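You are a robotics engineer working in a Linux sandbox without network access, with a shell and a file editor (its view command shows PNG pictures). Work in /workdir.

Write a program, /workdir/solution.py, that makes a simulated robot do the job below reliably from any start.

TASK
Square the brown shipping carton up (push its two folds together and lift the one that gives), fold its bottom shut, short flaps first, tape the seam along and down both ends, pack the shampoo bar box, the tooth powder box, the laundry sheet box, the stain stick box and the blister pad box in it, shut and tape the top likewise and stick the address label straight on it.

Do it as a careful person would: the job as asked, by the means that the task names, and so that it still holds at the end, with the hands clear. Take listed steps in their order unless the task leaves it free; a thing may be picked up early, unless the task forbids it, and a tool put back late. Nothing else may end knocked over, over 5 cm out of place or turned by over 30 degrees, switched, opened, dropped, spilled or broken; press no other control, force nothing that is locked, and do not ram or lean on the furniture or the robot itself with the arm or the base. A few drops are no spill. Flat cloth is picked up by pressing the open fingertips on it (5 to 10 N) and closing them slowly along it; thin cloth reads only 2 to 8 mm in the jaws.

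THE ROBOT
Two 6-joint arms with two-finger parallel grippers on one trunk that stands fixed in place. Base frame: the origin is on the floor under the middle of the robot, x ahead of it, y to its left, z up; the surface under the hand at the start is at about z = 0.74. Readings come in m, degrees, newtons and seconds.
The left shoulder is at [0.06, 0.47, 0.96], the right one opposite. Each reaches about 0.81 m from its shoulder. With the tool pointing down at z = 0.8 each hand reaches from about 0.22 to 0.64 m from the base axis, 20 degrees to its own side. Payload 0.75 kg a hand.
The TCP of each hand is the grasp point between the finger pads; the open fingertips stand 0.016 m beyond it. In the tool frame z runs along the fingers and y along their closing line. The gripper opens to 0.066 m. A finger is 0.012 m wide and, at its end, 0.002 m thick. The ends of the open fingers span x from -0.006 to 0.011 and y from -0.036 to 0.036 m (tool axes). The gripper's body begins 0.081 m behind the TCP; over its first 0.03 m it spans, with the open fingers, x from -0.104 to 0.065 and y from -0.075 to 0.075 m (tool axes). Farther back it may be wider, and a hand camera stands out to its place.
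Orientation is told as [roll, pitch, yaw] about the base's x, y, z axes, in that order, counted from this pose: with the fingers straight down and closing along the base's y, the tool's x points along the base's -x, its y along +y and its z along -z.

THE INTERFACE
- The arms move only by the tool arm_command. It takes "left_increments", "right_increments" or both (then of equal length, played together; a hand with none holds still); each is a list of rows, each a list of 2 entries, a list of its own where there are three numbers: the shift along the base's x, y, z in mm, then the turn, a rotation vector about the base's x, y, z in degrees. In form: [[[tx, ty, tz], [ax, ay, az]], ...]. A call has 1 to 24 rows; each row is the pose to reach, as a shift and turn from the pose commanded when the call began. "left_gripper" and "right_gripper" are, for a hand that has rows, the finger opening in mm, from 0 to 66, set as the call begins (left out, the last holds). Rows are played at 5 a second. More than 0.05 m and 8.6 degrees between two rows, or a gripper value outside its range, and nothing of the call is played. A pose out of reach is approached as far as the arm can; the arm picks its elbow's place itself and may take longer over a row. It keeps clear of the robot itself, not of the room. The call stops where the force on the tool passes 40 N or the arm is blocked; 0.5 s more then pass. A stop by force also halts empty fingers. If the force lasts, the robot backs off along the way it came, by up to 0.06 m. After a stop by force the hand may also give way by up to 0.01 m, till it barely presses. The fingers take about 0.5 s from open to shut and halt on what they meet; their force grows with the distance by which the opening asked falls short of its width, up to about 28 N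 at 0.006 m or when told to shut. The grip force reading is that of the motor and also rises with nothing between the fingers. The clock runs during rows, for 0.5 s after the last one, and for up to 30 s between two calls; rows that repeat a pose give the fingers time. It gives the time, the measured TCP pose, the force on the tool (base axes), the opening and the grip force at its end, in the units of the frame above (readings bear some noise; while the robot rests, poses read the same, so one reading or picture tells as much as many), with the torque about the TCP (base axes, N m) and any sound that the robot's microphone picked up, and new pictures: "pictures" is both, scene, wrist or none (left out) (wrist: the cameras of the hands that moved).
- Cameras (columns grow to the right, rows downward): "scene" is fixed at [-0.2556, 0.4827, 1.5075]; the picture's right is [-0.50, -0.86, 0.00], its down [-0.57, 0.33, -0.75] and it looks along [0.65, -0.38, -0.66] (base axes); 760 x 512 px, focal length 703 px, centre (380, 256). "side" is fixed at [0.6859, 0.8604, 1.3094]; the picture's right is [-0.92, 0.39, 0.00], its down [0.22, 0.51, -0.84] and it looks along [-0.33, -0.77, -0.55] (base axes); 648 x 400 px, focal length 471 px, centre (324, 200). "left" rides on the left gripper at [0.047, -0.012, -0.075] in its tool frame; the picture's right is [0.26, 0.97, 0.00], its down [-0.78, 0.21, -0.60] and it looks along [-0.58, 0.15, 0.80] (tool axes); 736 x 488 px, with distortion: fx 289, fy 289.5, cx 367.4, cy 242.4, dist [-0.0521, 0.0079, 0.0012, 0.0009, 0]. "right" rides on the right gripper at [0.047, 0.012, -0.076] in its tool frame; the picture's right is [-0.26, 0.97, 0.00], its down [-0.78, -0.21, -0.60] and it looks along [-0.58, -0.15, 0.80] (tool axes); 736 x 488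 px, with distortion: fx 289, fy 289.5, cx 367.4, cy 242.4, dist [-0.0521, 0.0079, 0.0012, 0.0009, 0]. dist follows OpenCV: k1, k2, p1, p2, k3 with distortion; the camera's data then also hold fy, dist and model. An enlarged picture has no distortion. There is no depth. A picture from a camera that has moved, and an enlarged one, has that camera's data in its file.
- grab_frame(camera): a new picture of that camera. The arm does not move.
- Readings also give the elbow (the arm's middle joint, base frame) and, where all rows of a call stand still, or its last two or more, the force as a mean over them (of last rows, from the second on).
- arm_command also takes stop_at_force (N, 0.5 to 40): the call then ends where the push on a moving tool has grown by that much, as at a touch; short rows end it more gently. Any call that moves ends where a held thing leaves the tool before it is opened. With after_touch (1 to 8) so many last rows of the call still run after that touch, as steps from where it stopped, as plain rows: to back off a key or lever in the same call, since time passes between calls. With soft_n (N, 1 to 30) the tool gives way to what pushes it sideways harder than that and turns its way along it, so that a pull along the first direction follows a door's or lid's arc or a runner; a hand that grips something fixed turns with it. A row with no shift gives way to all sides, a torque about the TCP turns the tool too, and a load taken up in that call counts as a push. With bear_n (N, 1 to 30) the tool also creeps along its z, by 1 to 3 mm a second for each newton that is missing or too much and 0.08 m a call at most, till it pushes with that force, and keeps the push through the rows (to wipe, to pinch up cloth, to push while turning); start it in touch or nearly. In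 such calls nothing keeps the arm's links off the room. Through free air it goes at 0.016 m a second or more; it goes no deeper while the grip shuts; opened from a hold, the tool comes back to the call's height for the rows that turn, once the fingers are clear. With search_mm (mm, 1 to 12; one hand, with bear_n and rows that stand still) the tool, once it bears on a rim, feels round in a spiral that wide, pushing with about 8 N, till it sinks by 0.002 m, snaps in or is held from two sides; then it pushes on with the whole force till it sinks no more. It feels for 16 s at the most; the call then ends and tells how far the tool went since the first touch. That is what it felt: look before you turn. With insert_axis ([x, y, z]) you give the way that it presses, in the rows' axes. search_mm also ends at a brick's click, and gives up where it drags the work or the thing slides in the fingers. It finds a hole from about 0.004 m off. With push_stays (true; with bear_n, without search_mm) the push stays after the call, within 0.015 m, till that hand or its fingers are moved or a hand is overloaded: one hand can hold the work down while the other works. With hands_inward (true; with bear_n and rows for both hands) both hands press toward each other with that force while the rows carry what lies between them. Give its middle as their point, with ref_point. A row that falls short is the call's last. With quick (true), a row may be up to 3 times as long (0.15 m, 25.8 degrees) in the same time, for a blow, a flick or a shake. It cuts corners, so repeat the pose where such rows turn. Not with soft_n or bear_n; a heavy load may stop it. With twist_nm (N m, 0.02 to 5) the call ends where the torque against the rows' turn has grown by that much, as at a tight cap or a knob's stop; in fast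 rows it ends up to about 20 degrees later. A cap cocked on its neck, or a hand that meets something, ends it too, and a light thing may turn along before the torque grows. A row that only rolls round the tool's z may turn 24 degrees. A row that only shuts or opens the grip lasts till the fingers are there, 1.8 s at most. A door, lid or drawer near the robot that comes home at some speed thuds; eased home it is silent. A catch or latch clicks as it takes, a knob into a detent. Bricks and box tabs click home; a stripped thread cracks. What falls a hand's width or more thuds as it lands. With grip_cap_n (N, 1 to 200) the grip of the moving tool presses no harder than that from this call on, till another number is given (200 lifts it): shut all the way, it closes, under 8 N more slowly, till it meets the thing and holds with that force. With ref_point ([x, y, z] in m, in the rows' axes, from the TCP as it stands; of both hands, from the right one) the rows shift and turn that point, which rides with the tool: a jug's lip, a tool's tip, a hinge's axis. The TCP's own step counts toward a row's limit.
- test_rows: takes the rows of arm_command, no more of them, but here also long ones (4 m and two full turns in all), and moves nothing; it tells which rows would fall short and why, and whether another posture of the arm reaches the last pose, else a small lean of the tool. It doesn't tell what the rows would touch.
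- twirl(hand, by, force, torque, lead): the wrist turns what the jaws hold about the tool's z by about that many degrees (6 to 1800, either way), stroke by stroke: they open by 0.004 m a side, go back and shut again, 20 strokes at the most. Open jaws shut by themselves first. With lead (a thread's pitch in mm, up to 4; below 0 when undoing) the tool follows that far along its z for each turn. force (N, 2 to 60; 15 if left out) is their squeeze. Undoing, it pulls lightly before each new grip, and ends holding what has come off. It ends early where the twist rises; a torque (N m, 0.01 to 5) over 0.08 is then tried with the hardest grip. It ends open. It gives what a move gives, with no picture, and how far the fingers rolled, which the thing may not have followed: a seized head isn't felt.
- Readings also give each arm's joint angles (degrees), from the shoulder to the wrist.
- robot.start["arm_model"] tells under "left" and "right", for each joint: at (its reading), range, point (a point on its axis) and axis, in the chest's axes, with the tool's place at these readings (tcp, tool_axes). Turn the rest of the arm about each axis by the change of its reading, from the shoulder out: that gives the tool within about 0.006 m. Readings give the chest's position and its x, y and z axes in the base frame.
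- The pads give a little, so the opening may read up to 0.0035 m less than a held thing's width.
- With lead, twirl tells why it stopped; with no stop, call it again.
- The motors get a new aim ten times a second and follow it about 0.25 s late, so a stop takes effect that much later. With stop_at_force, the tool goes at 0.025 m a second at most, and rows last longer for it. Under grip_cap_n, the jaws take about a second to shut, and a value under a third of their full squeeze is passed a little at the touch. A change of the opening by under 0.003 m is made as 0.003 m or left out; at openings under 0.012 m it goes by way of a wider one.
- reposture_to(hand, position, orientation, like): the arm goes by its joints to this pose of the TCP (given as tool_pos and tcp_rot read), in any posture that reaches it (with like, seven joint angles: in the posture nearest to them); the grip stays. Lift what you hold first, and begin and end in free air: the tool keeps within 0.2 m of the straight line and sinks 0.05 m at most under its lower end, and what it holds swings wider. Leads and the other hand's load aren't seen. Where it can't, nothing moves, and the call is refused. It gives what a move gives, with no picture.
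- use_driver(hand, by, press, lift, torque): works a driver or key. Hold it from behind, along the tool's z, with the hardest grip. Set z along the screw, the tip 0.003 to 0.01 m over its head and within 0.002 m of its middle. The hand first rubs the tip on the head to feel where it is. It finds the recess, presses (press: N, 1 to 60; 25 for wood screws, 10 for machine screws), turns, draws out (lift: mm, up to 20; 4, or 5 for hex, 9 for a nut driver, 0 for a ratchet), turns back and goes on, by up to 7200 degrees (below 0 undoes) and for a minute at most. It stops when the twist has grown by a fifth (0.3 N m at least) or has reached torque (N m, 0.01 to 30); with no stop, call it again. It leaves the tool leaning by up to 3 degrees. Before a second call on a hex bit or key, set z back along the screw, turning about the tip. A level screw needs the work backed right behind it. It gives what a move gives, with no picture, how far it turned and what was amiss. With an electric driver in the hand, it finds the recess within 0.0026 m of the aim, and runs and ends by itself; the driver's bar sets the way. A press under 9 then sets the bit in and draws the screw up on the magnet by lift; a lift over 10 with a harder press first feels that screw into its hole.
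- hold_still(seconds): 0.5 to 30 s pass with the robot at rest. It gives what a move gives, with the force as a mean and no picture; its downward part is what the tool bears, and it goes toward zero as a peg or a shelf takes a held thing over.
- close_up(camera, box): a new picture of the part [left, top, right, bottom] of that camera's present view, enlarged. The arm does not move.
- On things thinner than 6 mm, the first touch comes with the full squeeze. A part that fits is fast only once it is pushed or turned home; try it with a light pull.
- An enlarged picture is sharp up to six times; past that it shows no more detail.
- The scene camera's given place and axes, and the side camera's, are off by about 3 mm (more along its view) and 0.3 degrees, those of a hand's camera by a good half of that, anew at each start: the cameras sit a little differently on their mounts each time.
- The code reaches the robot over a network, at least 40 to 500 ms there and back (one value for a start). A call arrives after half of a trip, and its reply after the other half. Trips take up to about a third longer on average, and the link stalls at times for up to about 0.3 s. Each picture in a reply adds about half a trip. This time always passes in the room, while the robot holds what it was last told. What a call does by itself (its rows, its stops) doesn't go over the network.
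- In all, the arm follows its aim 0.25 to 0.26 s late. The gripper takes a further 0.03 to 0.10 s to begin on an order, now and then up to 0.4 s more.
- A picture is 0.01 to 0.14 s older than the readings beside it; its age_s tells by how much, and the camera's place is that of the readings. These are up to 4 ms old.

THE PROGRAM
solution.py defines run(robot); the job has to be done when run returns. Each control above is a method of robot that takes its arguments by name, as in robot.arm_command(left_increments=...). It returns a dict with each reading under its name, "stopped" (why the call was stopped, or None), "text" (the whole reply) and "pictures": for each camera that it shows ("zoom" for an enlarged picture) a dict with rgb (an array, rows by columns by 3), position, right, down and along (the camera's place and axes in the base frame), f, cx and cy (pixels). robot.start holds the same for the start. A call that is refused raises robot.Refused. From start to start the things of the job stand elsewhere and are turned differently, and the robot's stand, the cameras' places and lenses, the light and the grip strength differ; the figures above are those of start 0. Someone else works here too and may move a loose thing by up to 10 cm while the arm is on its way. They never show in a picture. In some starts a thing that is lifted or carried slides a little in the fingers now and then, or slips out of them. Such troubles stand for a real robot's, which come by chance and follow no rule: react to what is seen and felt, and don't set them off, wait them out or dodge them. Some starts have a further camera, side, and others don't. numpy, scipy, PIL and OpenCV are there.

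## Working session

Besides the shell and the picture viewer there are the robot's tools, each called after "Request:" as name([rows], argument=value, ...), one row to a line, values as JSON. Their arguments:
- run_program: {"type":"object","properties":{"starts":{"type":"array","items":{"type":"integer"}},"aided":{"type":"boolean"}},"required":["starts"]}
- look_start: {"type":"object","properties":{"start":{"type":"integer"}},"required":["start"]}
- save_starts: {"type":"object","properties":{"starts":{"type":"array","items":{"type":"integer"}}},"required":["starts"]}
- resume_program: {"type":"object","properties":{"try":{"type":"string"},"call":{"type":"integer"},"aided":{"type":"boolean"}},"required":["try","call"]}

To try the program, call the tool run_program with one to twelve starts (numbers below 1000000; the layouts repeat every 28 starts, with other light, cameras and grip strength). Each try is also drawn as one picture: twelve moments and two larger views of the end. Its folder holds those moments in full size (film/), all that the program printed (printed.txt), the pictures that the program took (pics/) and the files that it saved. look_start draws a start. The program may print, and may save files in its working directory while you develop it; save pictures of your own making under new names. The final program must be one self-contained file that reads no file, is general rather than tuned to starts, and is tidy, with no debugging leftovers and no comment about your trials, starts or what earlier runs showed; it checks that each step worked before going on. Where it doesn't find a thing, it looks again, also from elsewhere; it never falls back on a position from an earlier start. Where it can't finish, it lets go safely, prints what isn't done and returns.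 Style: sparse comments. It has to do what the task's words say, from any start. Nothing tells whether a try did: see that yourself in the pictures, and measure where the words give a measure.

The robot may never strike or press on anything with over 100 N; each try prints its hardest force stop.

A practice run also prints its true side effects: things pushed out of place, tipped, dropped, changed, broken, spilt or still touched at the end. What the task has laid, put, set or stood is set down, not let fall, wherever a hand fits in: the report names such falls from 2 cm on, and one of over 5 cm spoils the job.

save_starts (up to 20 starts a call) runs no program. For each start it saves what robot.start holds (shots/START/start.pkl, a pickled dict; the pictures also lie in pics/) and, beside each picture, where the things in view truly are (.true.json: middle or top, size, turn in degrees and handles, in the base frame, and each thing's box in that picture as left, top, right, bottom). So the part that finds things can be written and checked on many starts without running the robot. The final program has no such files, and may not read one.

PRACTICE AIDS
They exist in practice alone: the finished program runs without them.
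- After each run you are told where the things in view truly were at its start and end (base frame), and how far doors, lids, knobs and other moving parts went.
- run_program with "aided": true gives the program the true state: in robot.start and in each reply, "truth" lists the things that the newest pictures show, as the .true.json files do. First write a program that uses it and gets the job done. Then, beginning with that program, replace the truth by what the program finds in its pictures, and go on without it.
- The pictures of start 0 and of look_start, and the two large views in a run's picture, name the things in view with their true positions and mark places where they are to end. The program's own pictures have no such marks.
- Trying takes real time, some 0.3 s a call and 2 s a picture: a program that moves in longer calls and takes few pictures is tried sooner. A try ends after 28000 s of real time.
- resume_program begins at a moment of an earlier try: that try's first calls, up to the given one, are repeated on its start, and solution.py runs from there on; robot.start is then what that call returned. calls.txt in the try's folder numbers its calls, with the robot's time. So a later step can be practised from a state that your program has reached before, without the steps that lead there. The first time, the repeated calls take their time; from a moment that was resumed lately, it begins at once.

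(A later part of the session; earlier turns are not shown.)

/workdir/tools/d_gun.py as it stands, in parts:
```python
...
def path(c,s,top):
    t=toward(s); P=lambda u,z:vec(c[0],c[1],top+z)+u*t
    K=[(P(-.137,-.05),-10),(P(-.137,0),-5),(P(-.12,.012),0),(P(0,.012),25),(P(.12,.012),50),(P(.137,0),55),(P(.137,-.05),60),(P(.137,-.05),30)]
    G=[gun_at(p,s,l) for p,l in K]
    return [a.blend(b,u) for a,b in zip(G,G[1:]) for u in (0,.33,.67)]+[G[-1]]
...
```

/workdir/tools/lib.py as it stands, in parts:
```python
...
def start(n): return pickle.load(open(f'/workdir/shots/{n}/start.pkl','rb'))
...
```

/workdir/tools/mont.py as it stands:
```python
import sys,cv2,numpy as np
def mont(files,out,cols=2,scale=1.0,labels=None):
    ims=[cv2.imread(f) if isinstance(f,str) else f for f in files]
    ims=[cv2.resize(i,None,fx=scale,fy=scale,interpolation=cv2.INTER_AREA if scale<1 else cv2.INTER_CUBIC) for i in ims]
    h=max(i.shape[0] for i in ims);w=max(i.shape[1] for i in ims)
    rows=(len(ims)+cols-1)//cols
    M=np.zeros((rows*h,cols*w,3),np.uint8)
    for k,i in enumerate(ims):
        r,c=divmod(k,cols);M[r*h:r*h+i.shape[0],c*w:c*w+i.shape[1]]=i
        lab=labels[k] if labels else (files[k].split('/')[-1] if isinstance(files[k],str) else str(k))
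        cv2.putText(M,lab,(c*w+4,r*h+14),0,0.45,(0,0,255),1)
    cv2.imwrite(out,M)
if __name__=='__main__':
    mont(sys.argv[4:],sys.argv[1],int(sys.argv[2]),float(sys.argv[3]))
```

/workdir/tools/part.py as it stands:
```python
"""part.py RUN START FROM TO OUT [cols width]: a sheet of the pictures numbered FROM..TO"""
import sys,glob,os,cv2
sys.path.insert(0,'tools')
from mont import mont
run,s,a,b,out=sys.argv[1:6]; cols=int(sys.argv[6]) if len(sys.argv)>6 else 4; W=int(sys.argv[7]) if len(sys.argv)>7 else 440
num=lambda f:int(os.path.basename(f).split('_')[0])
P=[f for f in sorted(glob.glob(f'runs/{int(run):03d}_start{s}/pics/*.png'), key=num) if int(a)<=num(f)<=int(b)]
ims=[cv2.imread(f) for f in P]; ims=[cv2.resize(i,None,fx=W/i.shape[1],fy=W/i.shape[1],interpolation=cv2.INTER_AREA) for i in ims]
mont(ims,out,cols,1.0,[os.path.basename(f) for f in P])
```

View /workdir/view/p1.png

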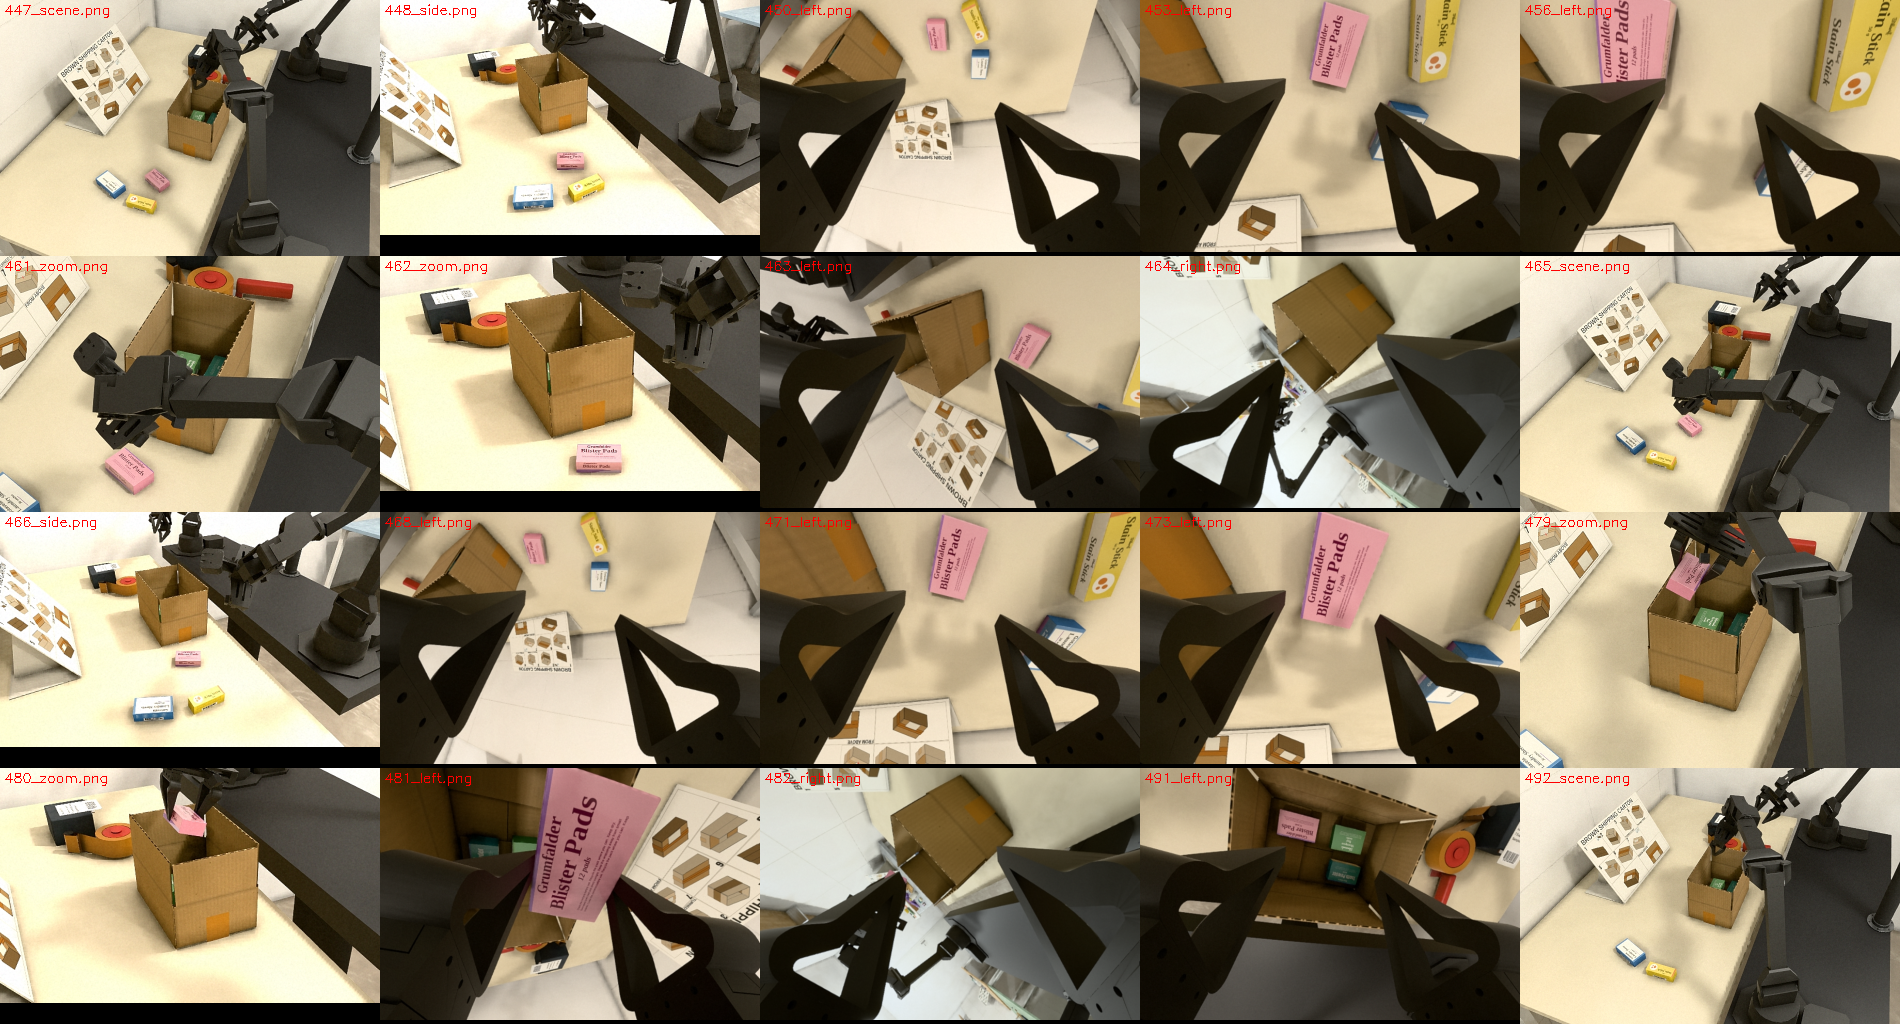

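View /workdir/view/p2.png

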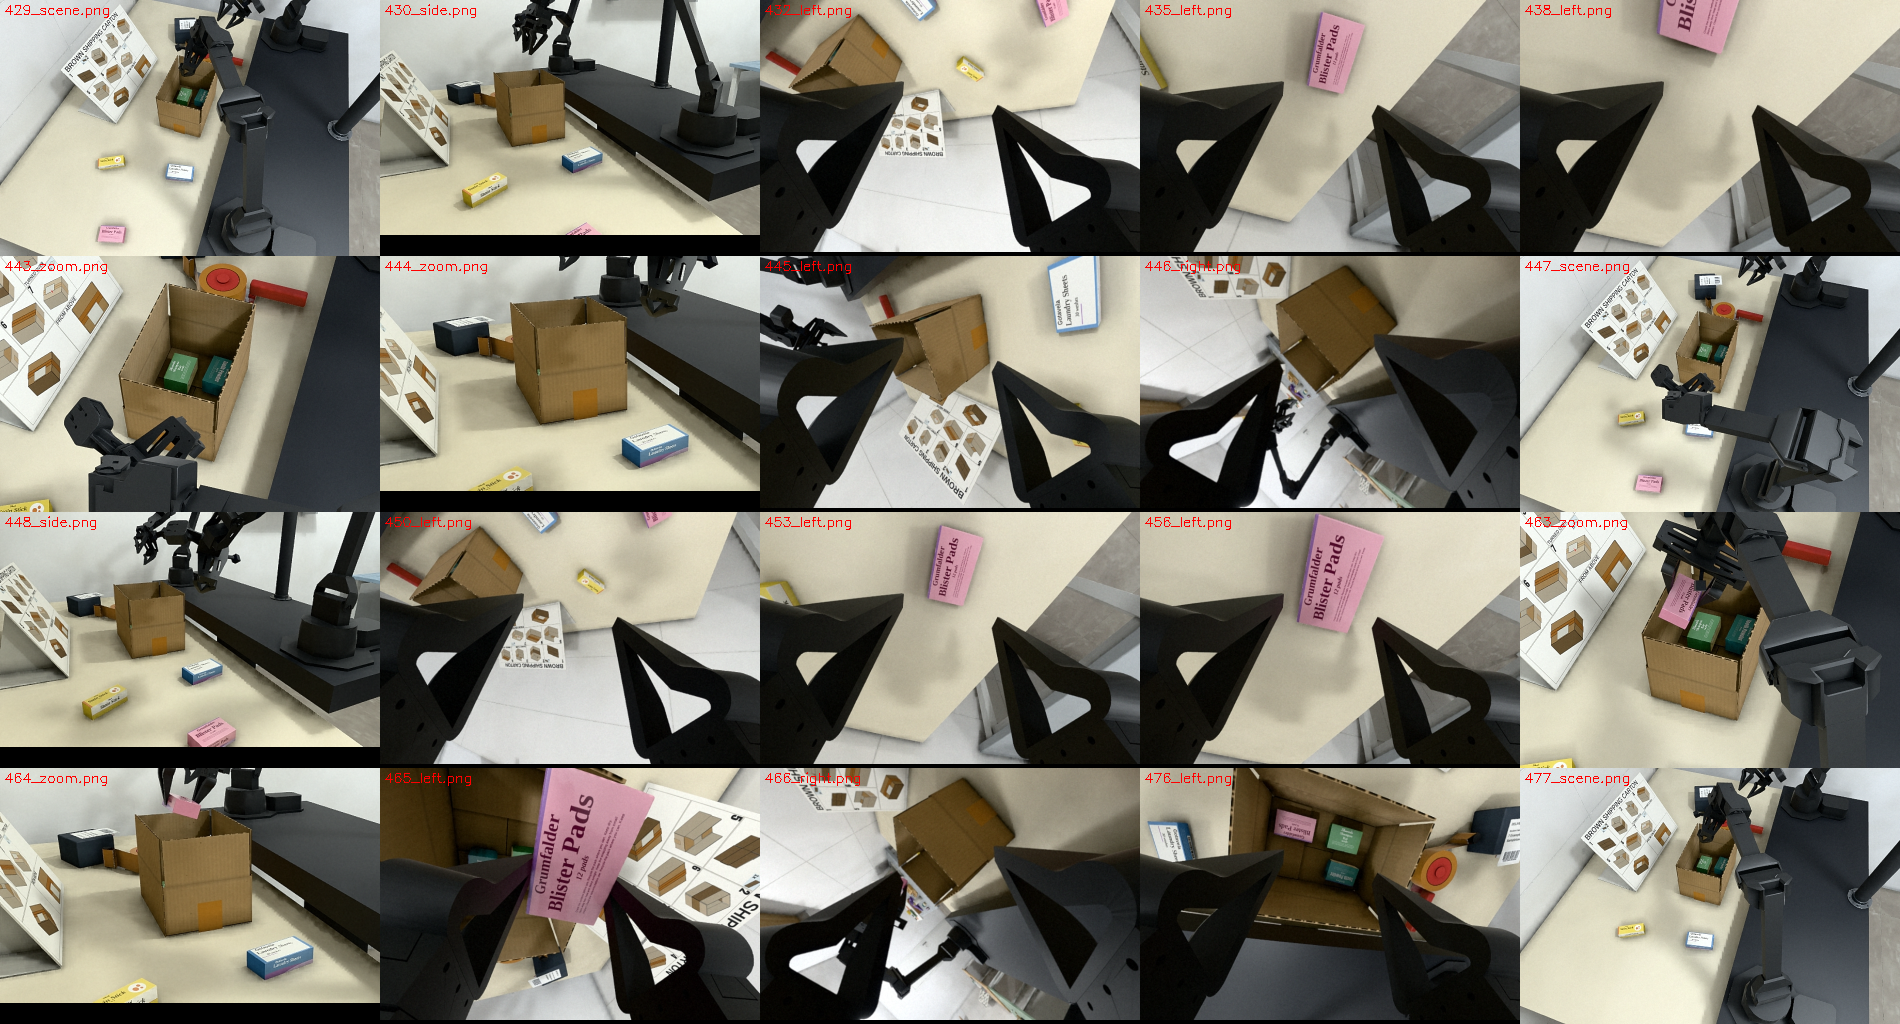

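View /workdir/view/p3.png

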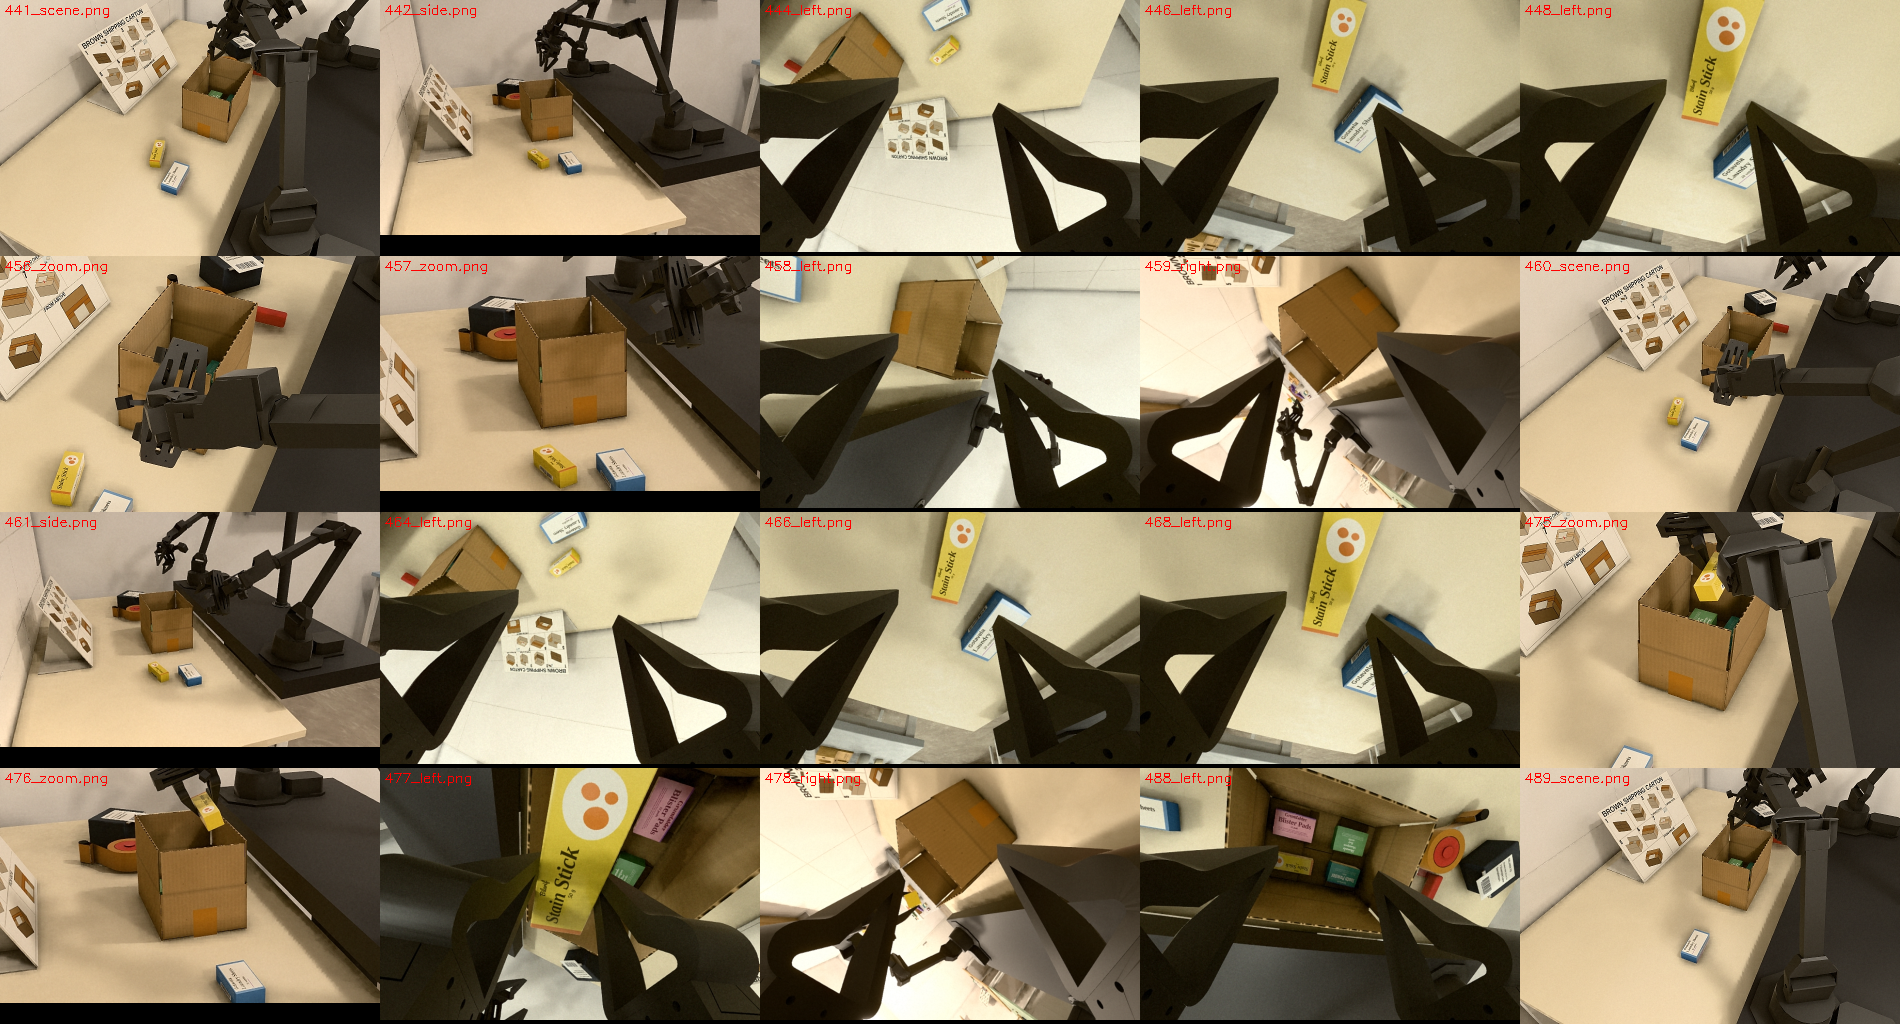

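```bash
cd /workdir && python - <<'E'
import sys,glob,cv2,os,re
sys.path.insert(0,'tools')
from mont import mont
S=[572910,850061,81922,491573,209472,462892,594065,469785,813687,852255,546936,470780]
num=lambda f:int(os.path.basename(f).split('_')[0])
def pics(s): return sorted(glob.glob(f'runs/088_start{s}/pics/*.png'), key=num)[4:]
def fit(f,W=470,H=316):
    im=cv2.imread(f);sc=min(W/im.shape[1],H/im.shape[0]);return cv2.resize(im,None,fx=sc,fy=sc,interpolation=cv2.INTER_AREA)
bot=[];bl=[];ins=[];il=[]
for s in S:
    P=pics(s)
    t=''.join({'scene':'S','side':'D','zoom':'z','left':'l','right':'r'}[os.path.basename(f)[:-4].split('_')[1]] for f in P)
    m=list(re.finditer('zzrrrrzzlrr',t))
    k=m[1].end()-5
    for j in (k,k+1,k+2,k+3):
        bot.append(fit(P[j]));bl.append(f'{s} {os.path.basename(P[j])}')
    last=list(re.finditer('SDlllzzlrl',t))[-1].end()-1
    im=cv2.imread(P[last])[0:400,130:620]
    im=(255*(im/255.)**0.65).astype('uint8')
    ins.append(im);il.append(f'{s} {os.path.basename(P[last])}')
    if s==594065: print([ (x.start(),num(P[x.start()]),num(P[x.end()-1])) for x in m])
mont(bot[:24],'view/bot0.png',4,1.0,bl[:24]);mont(bot[24:],'view/bot1.png',4,1.0,bl[24:]);mont(ins,'view/ins.png',4,0.9,il)
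E
```

```text
[(62, 198, 256), (86, 288, 339), (176, 574, 627), (199, 658, 708), (219, 728, 770)]
```

View /workdir/view/bot0.png

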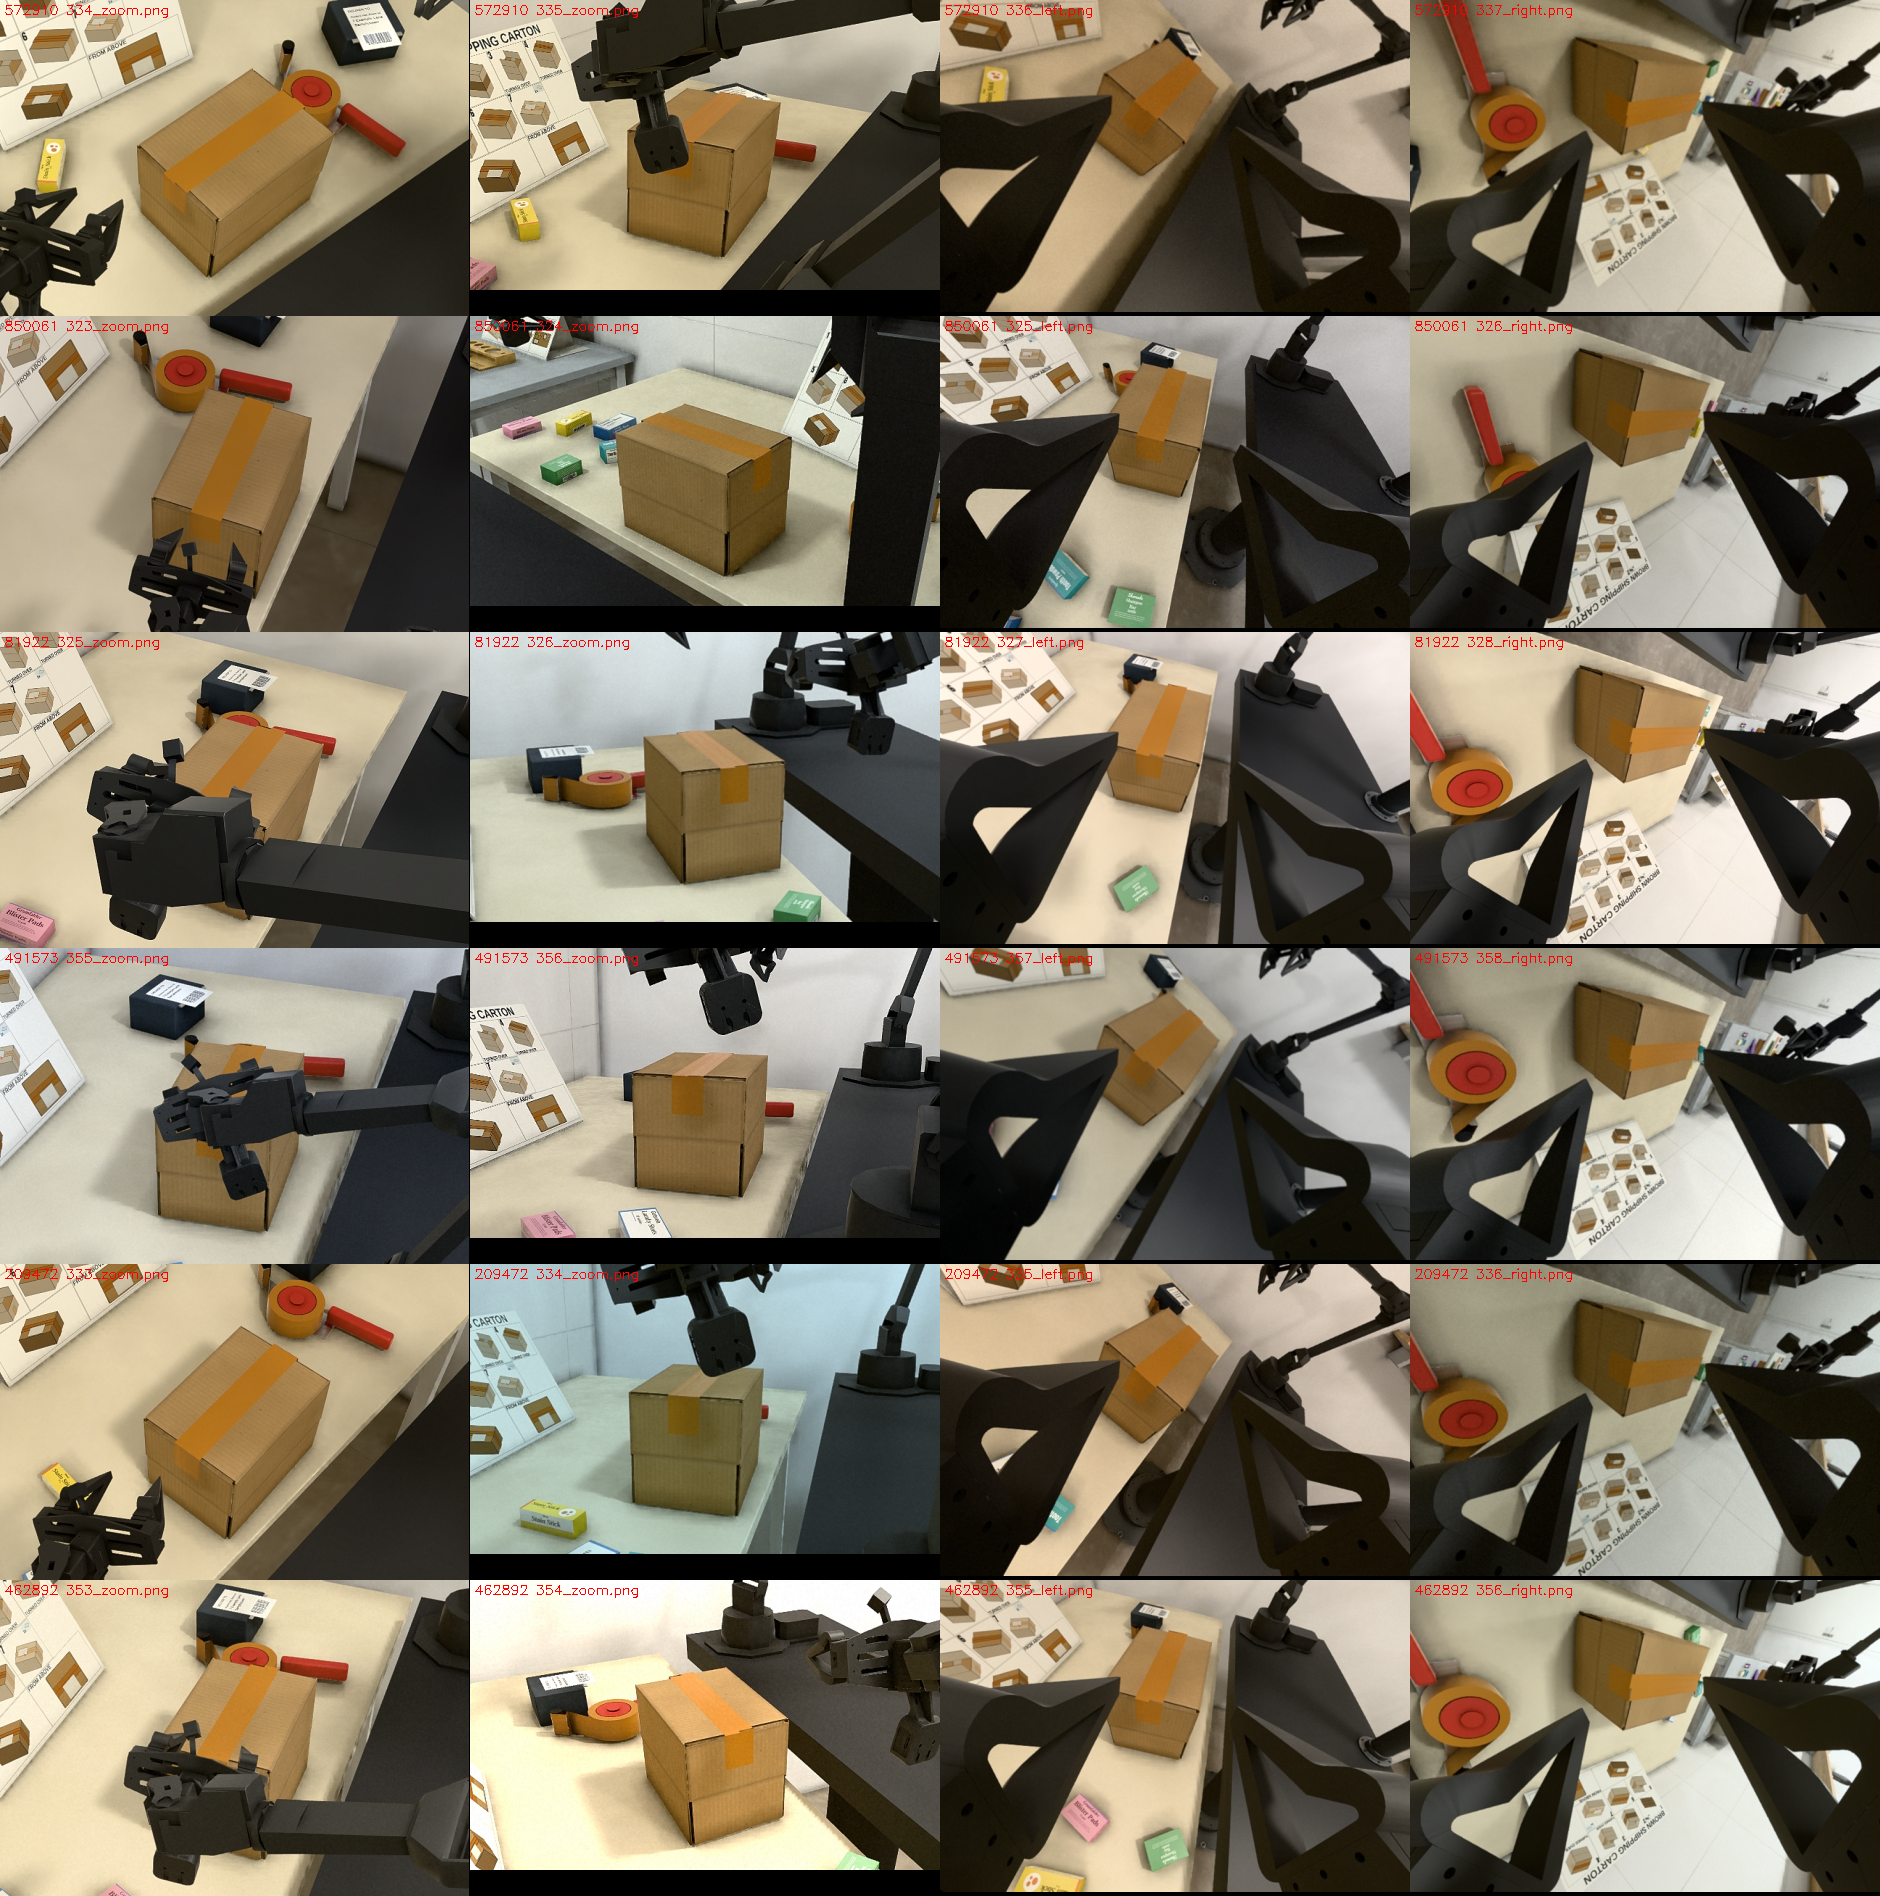

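View /workdir/view/bot1.png

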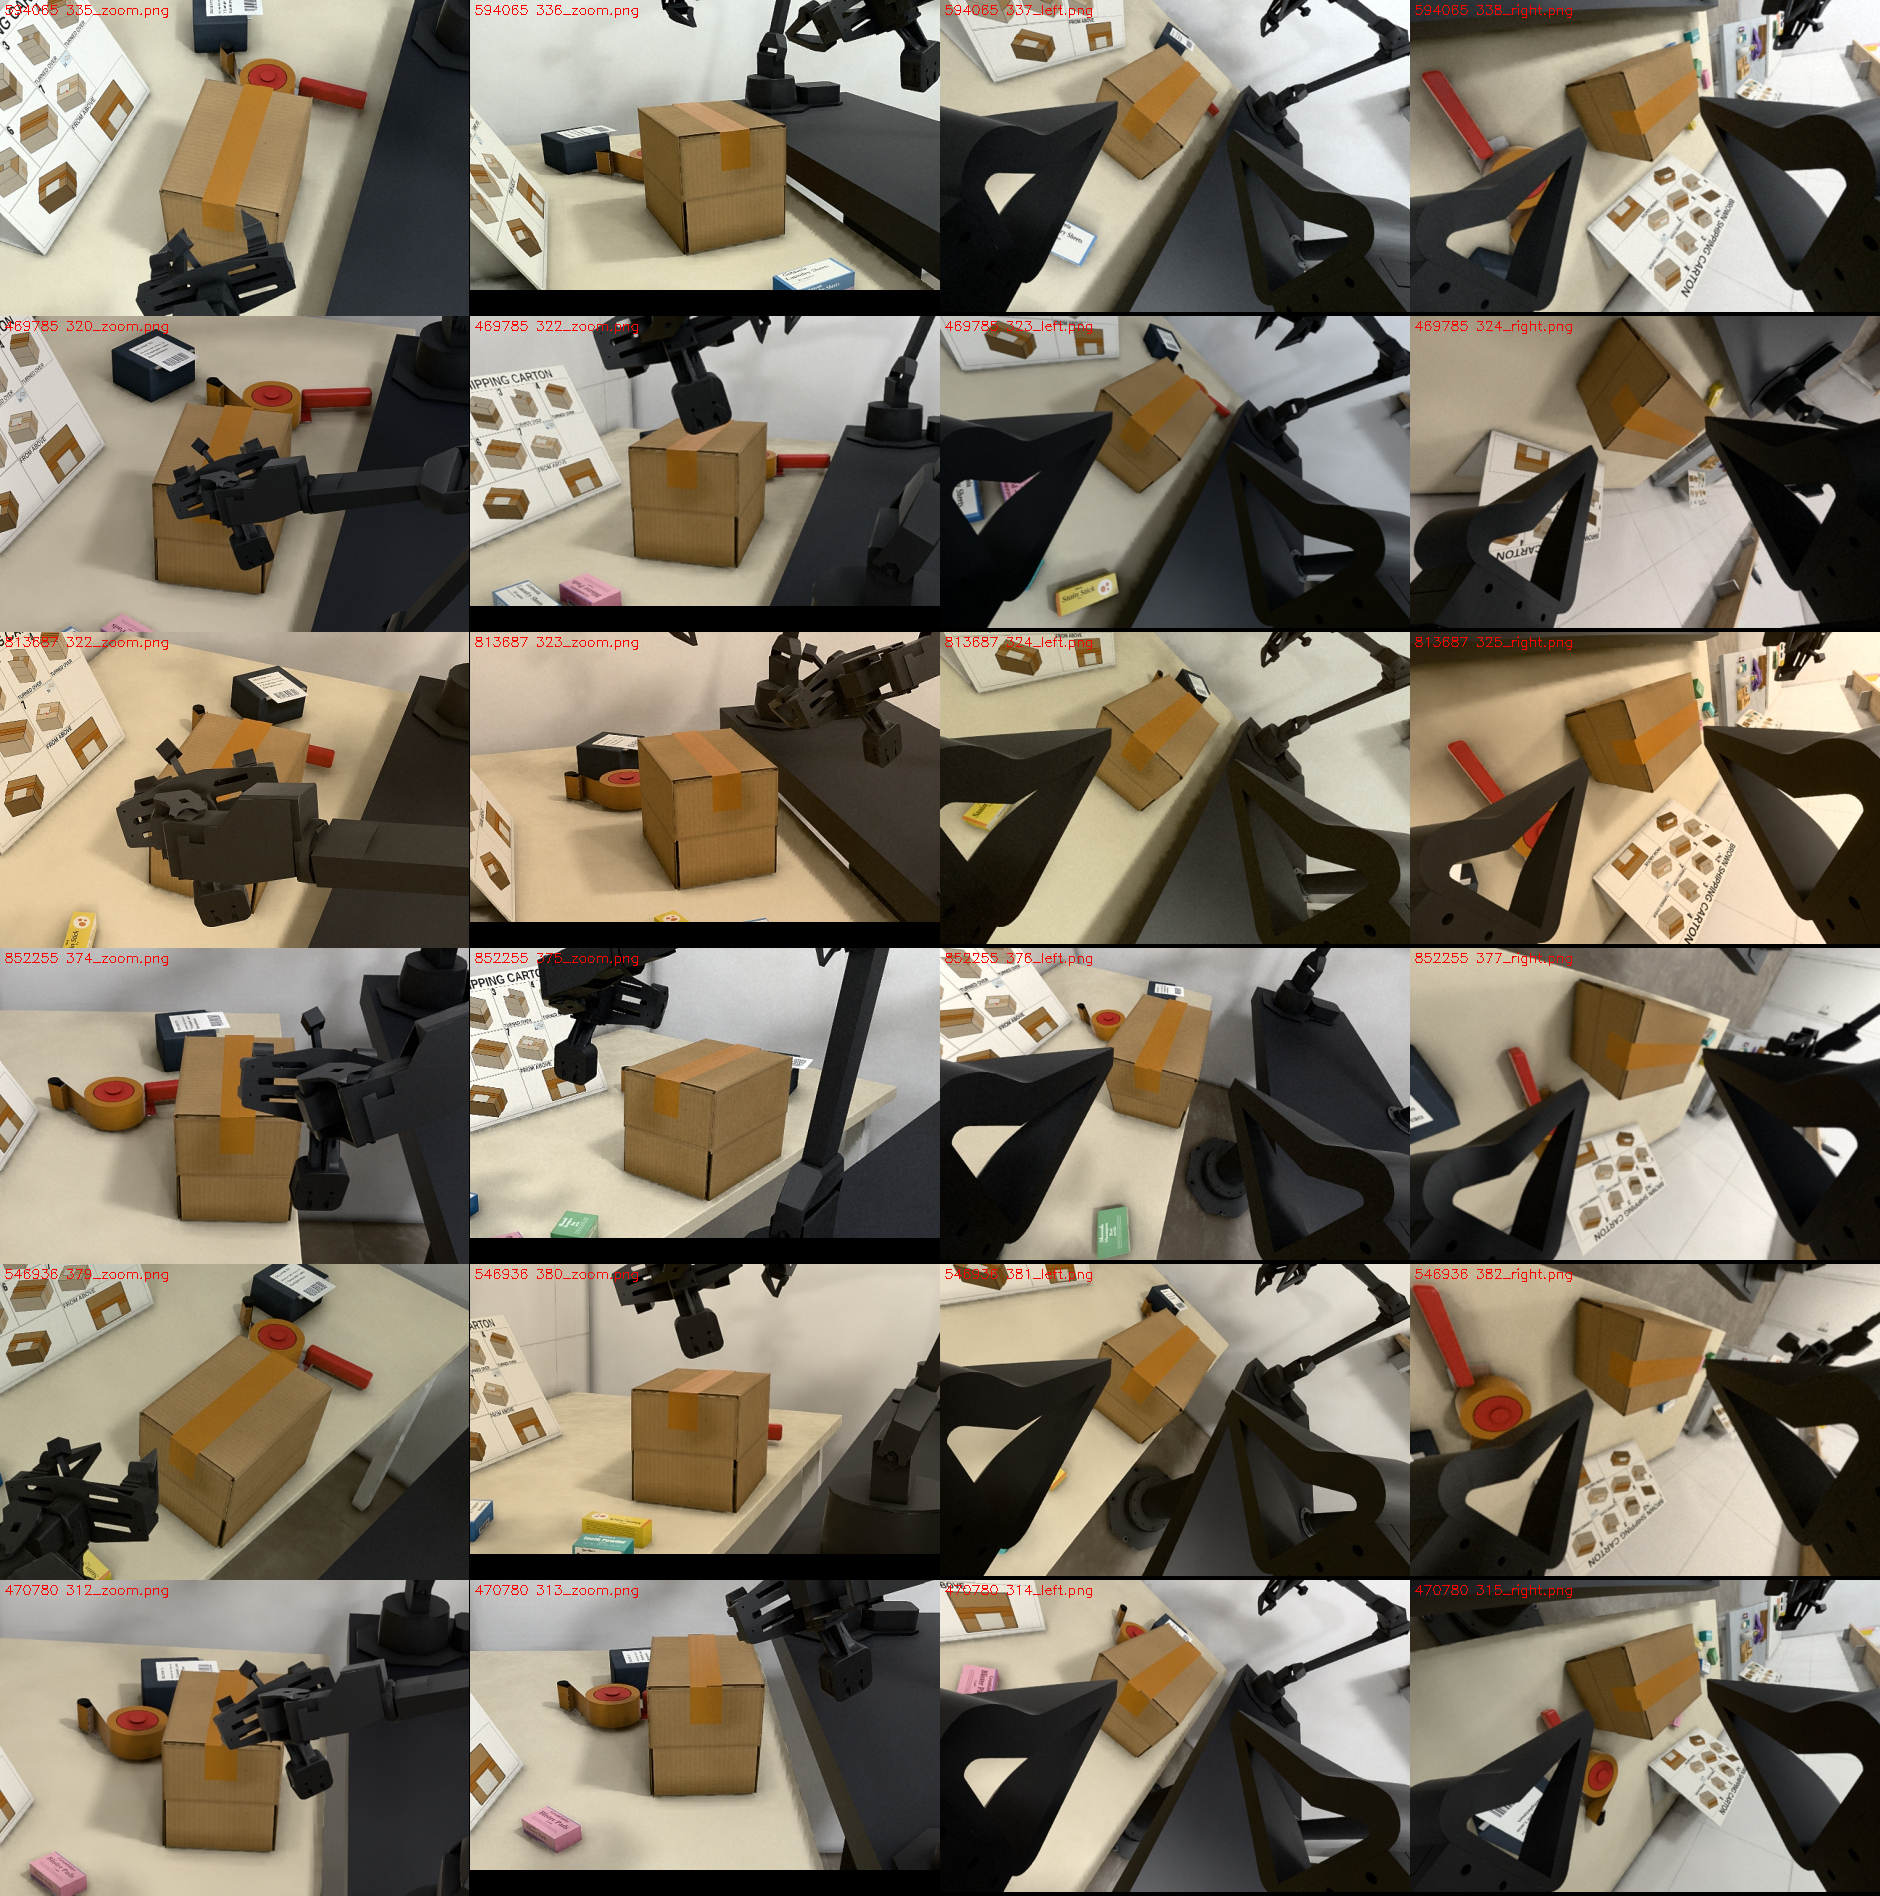

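View /workdir/view/ins.png

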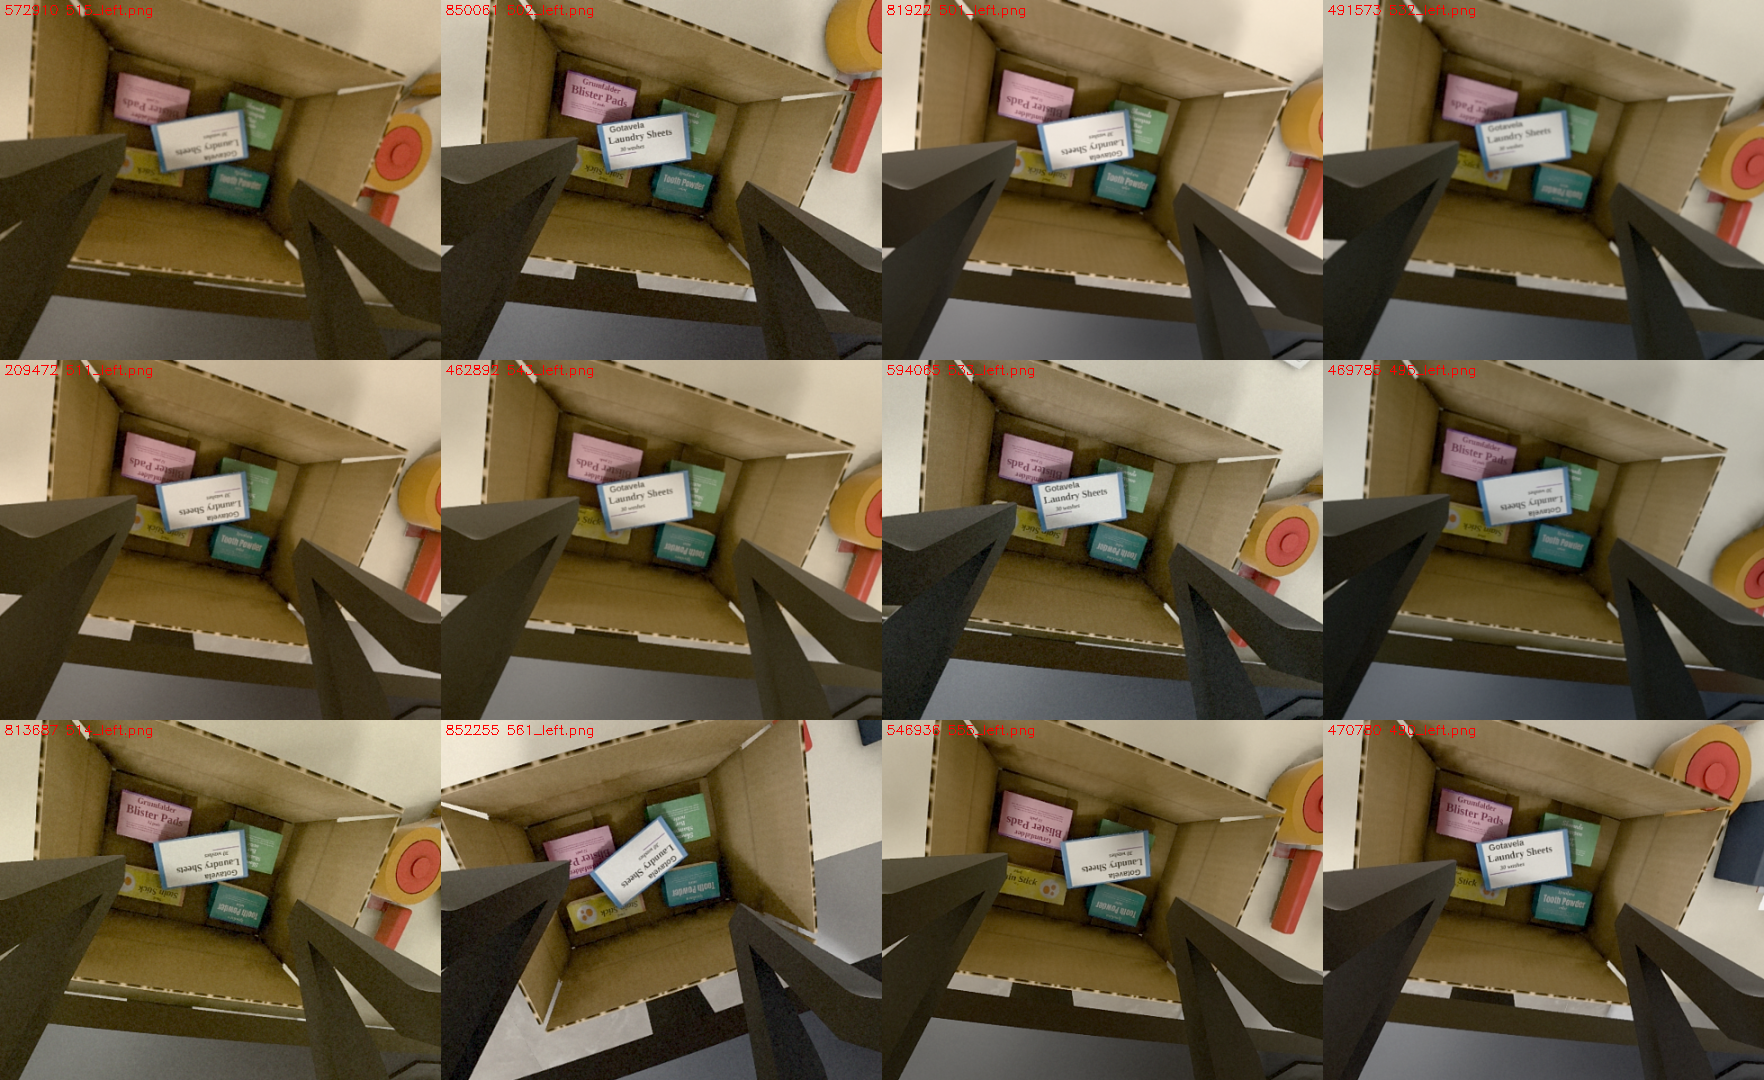

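```bash
cd /workdir && python tools/part.py 88 594065 622 727 view/p1.png 6 315; python tools/part.py 88 813687 49 190 view/p2.png 8 236
```

```text
(no output)
```

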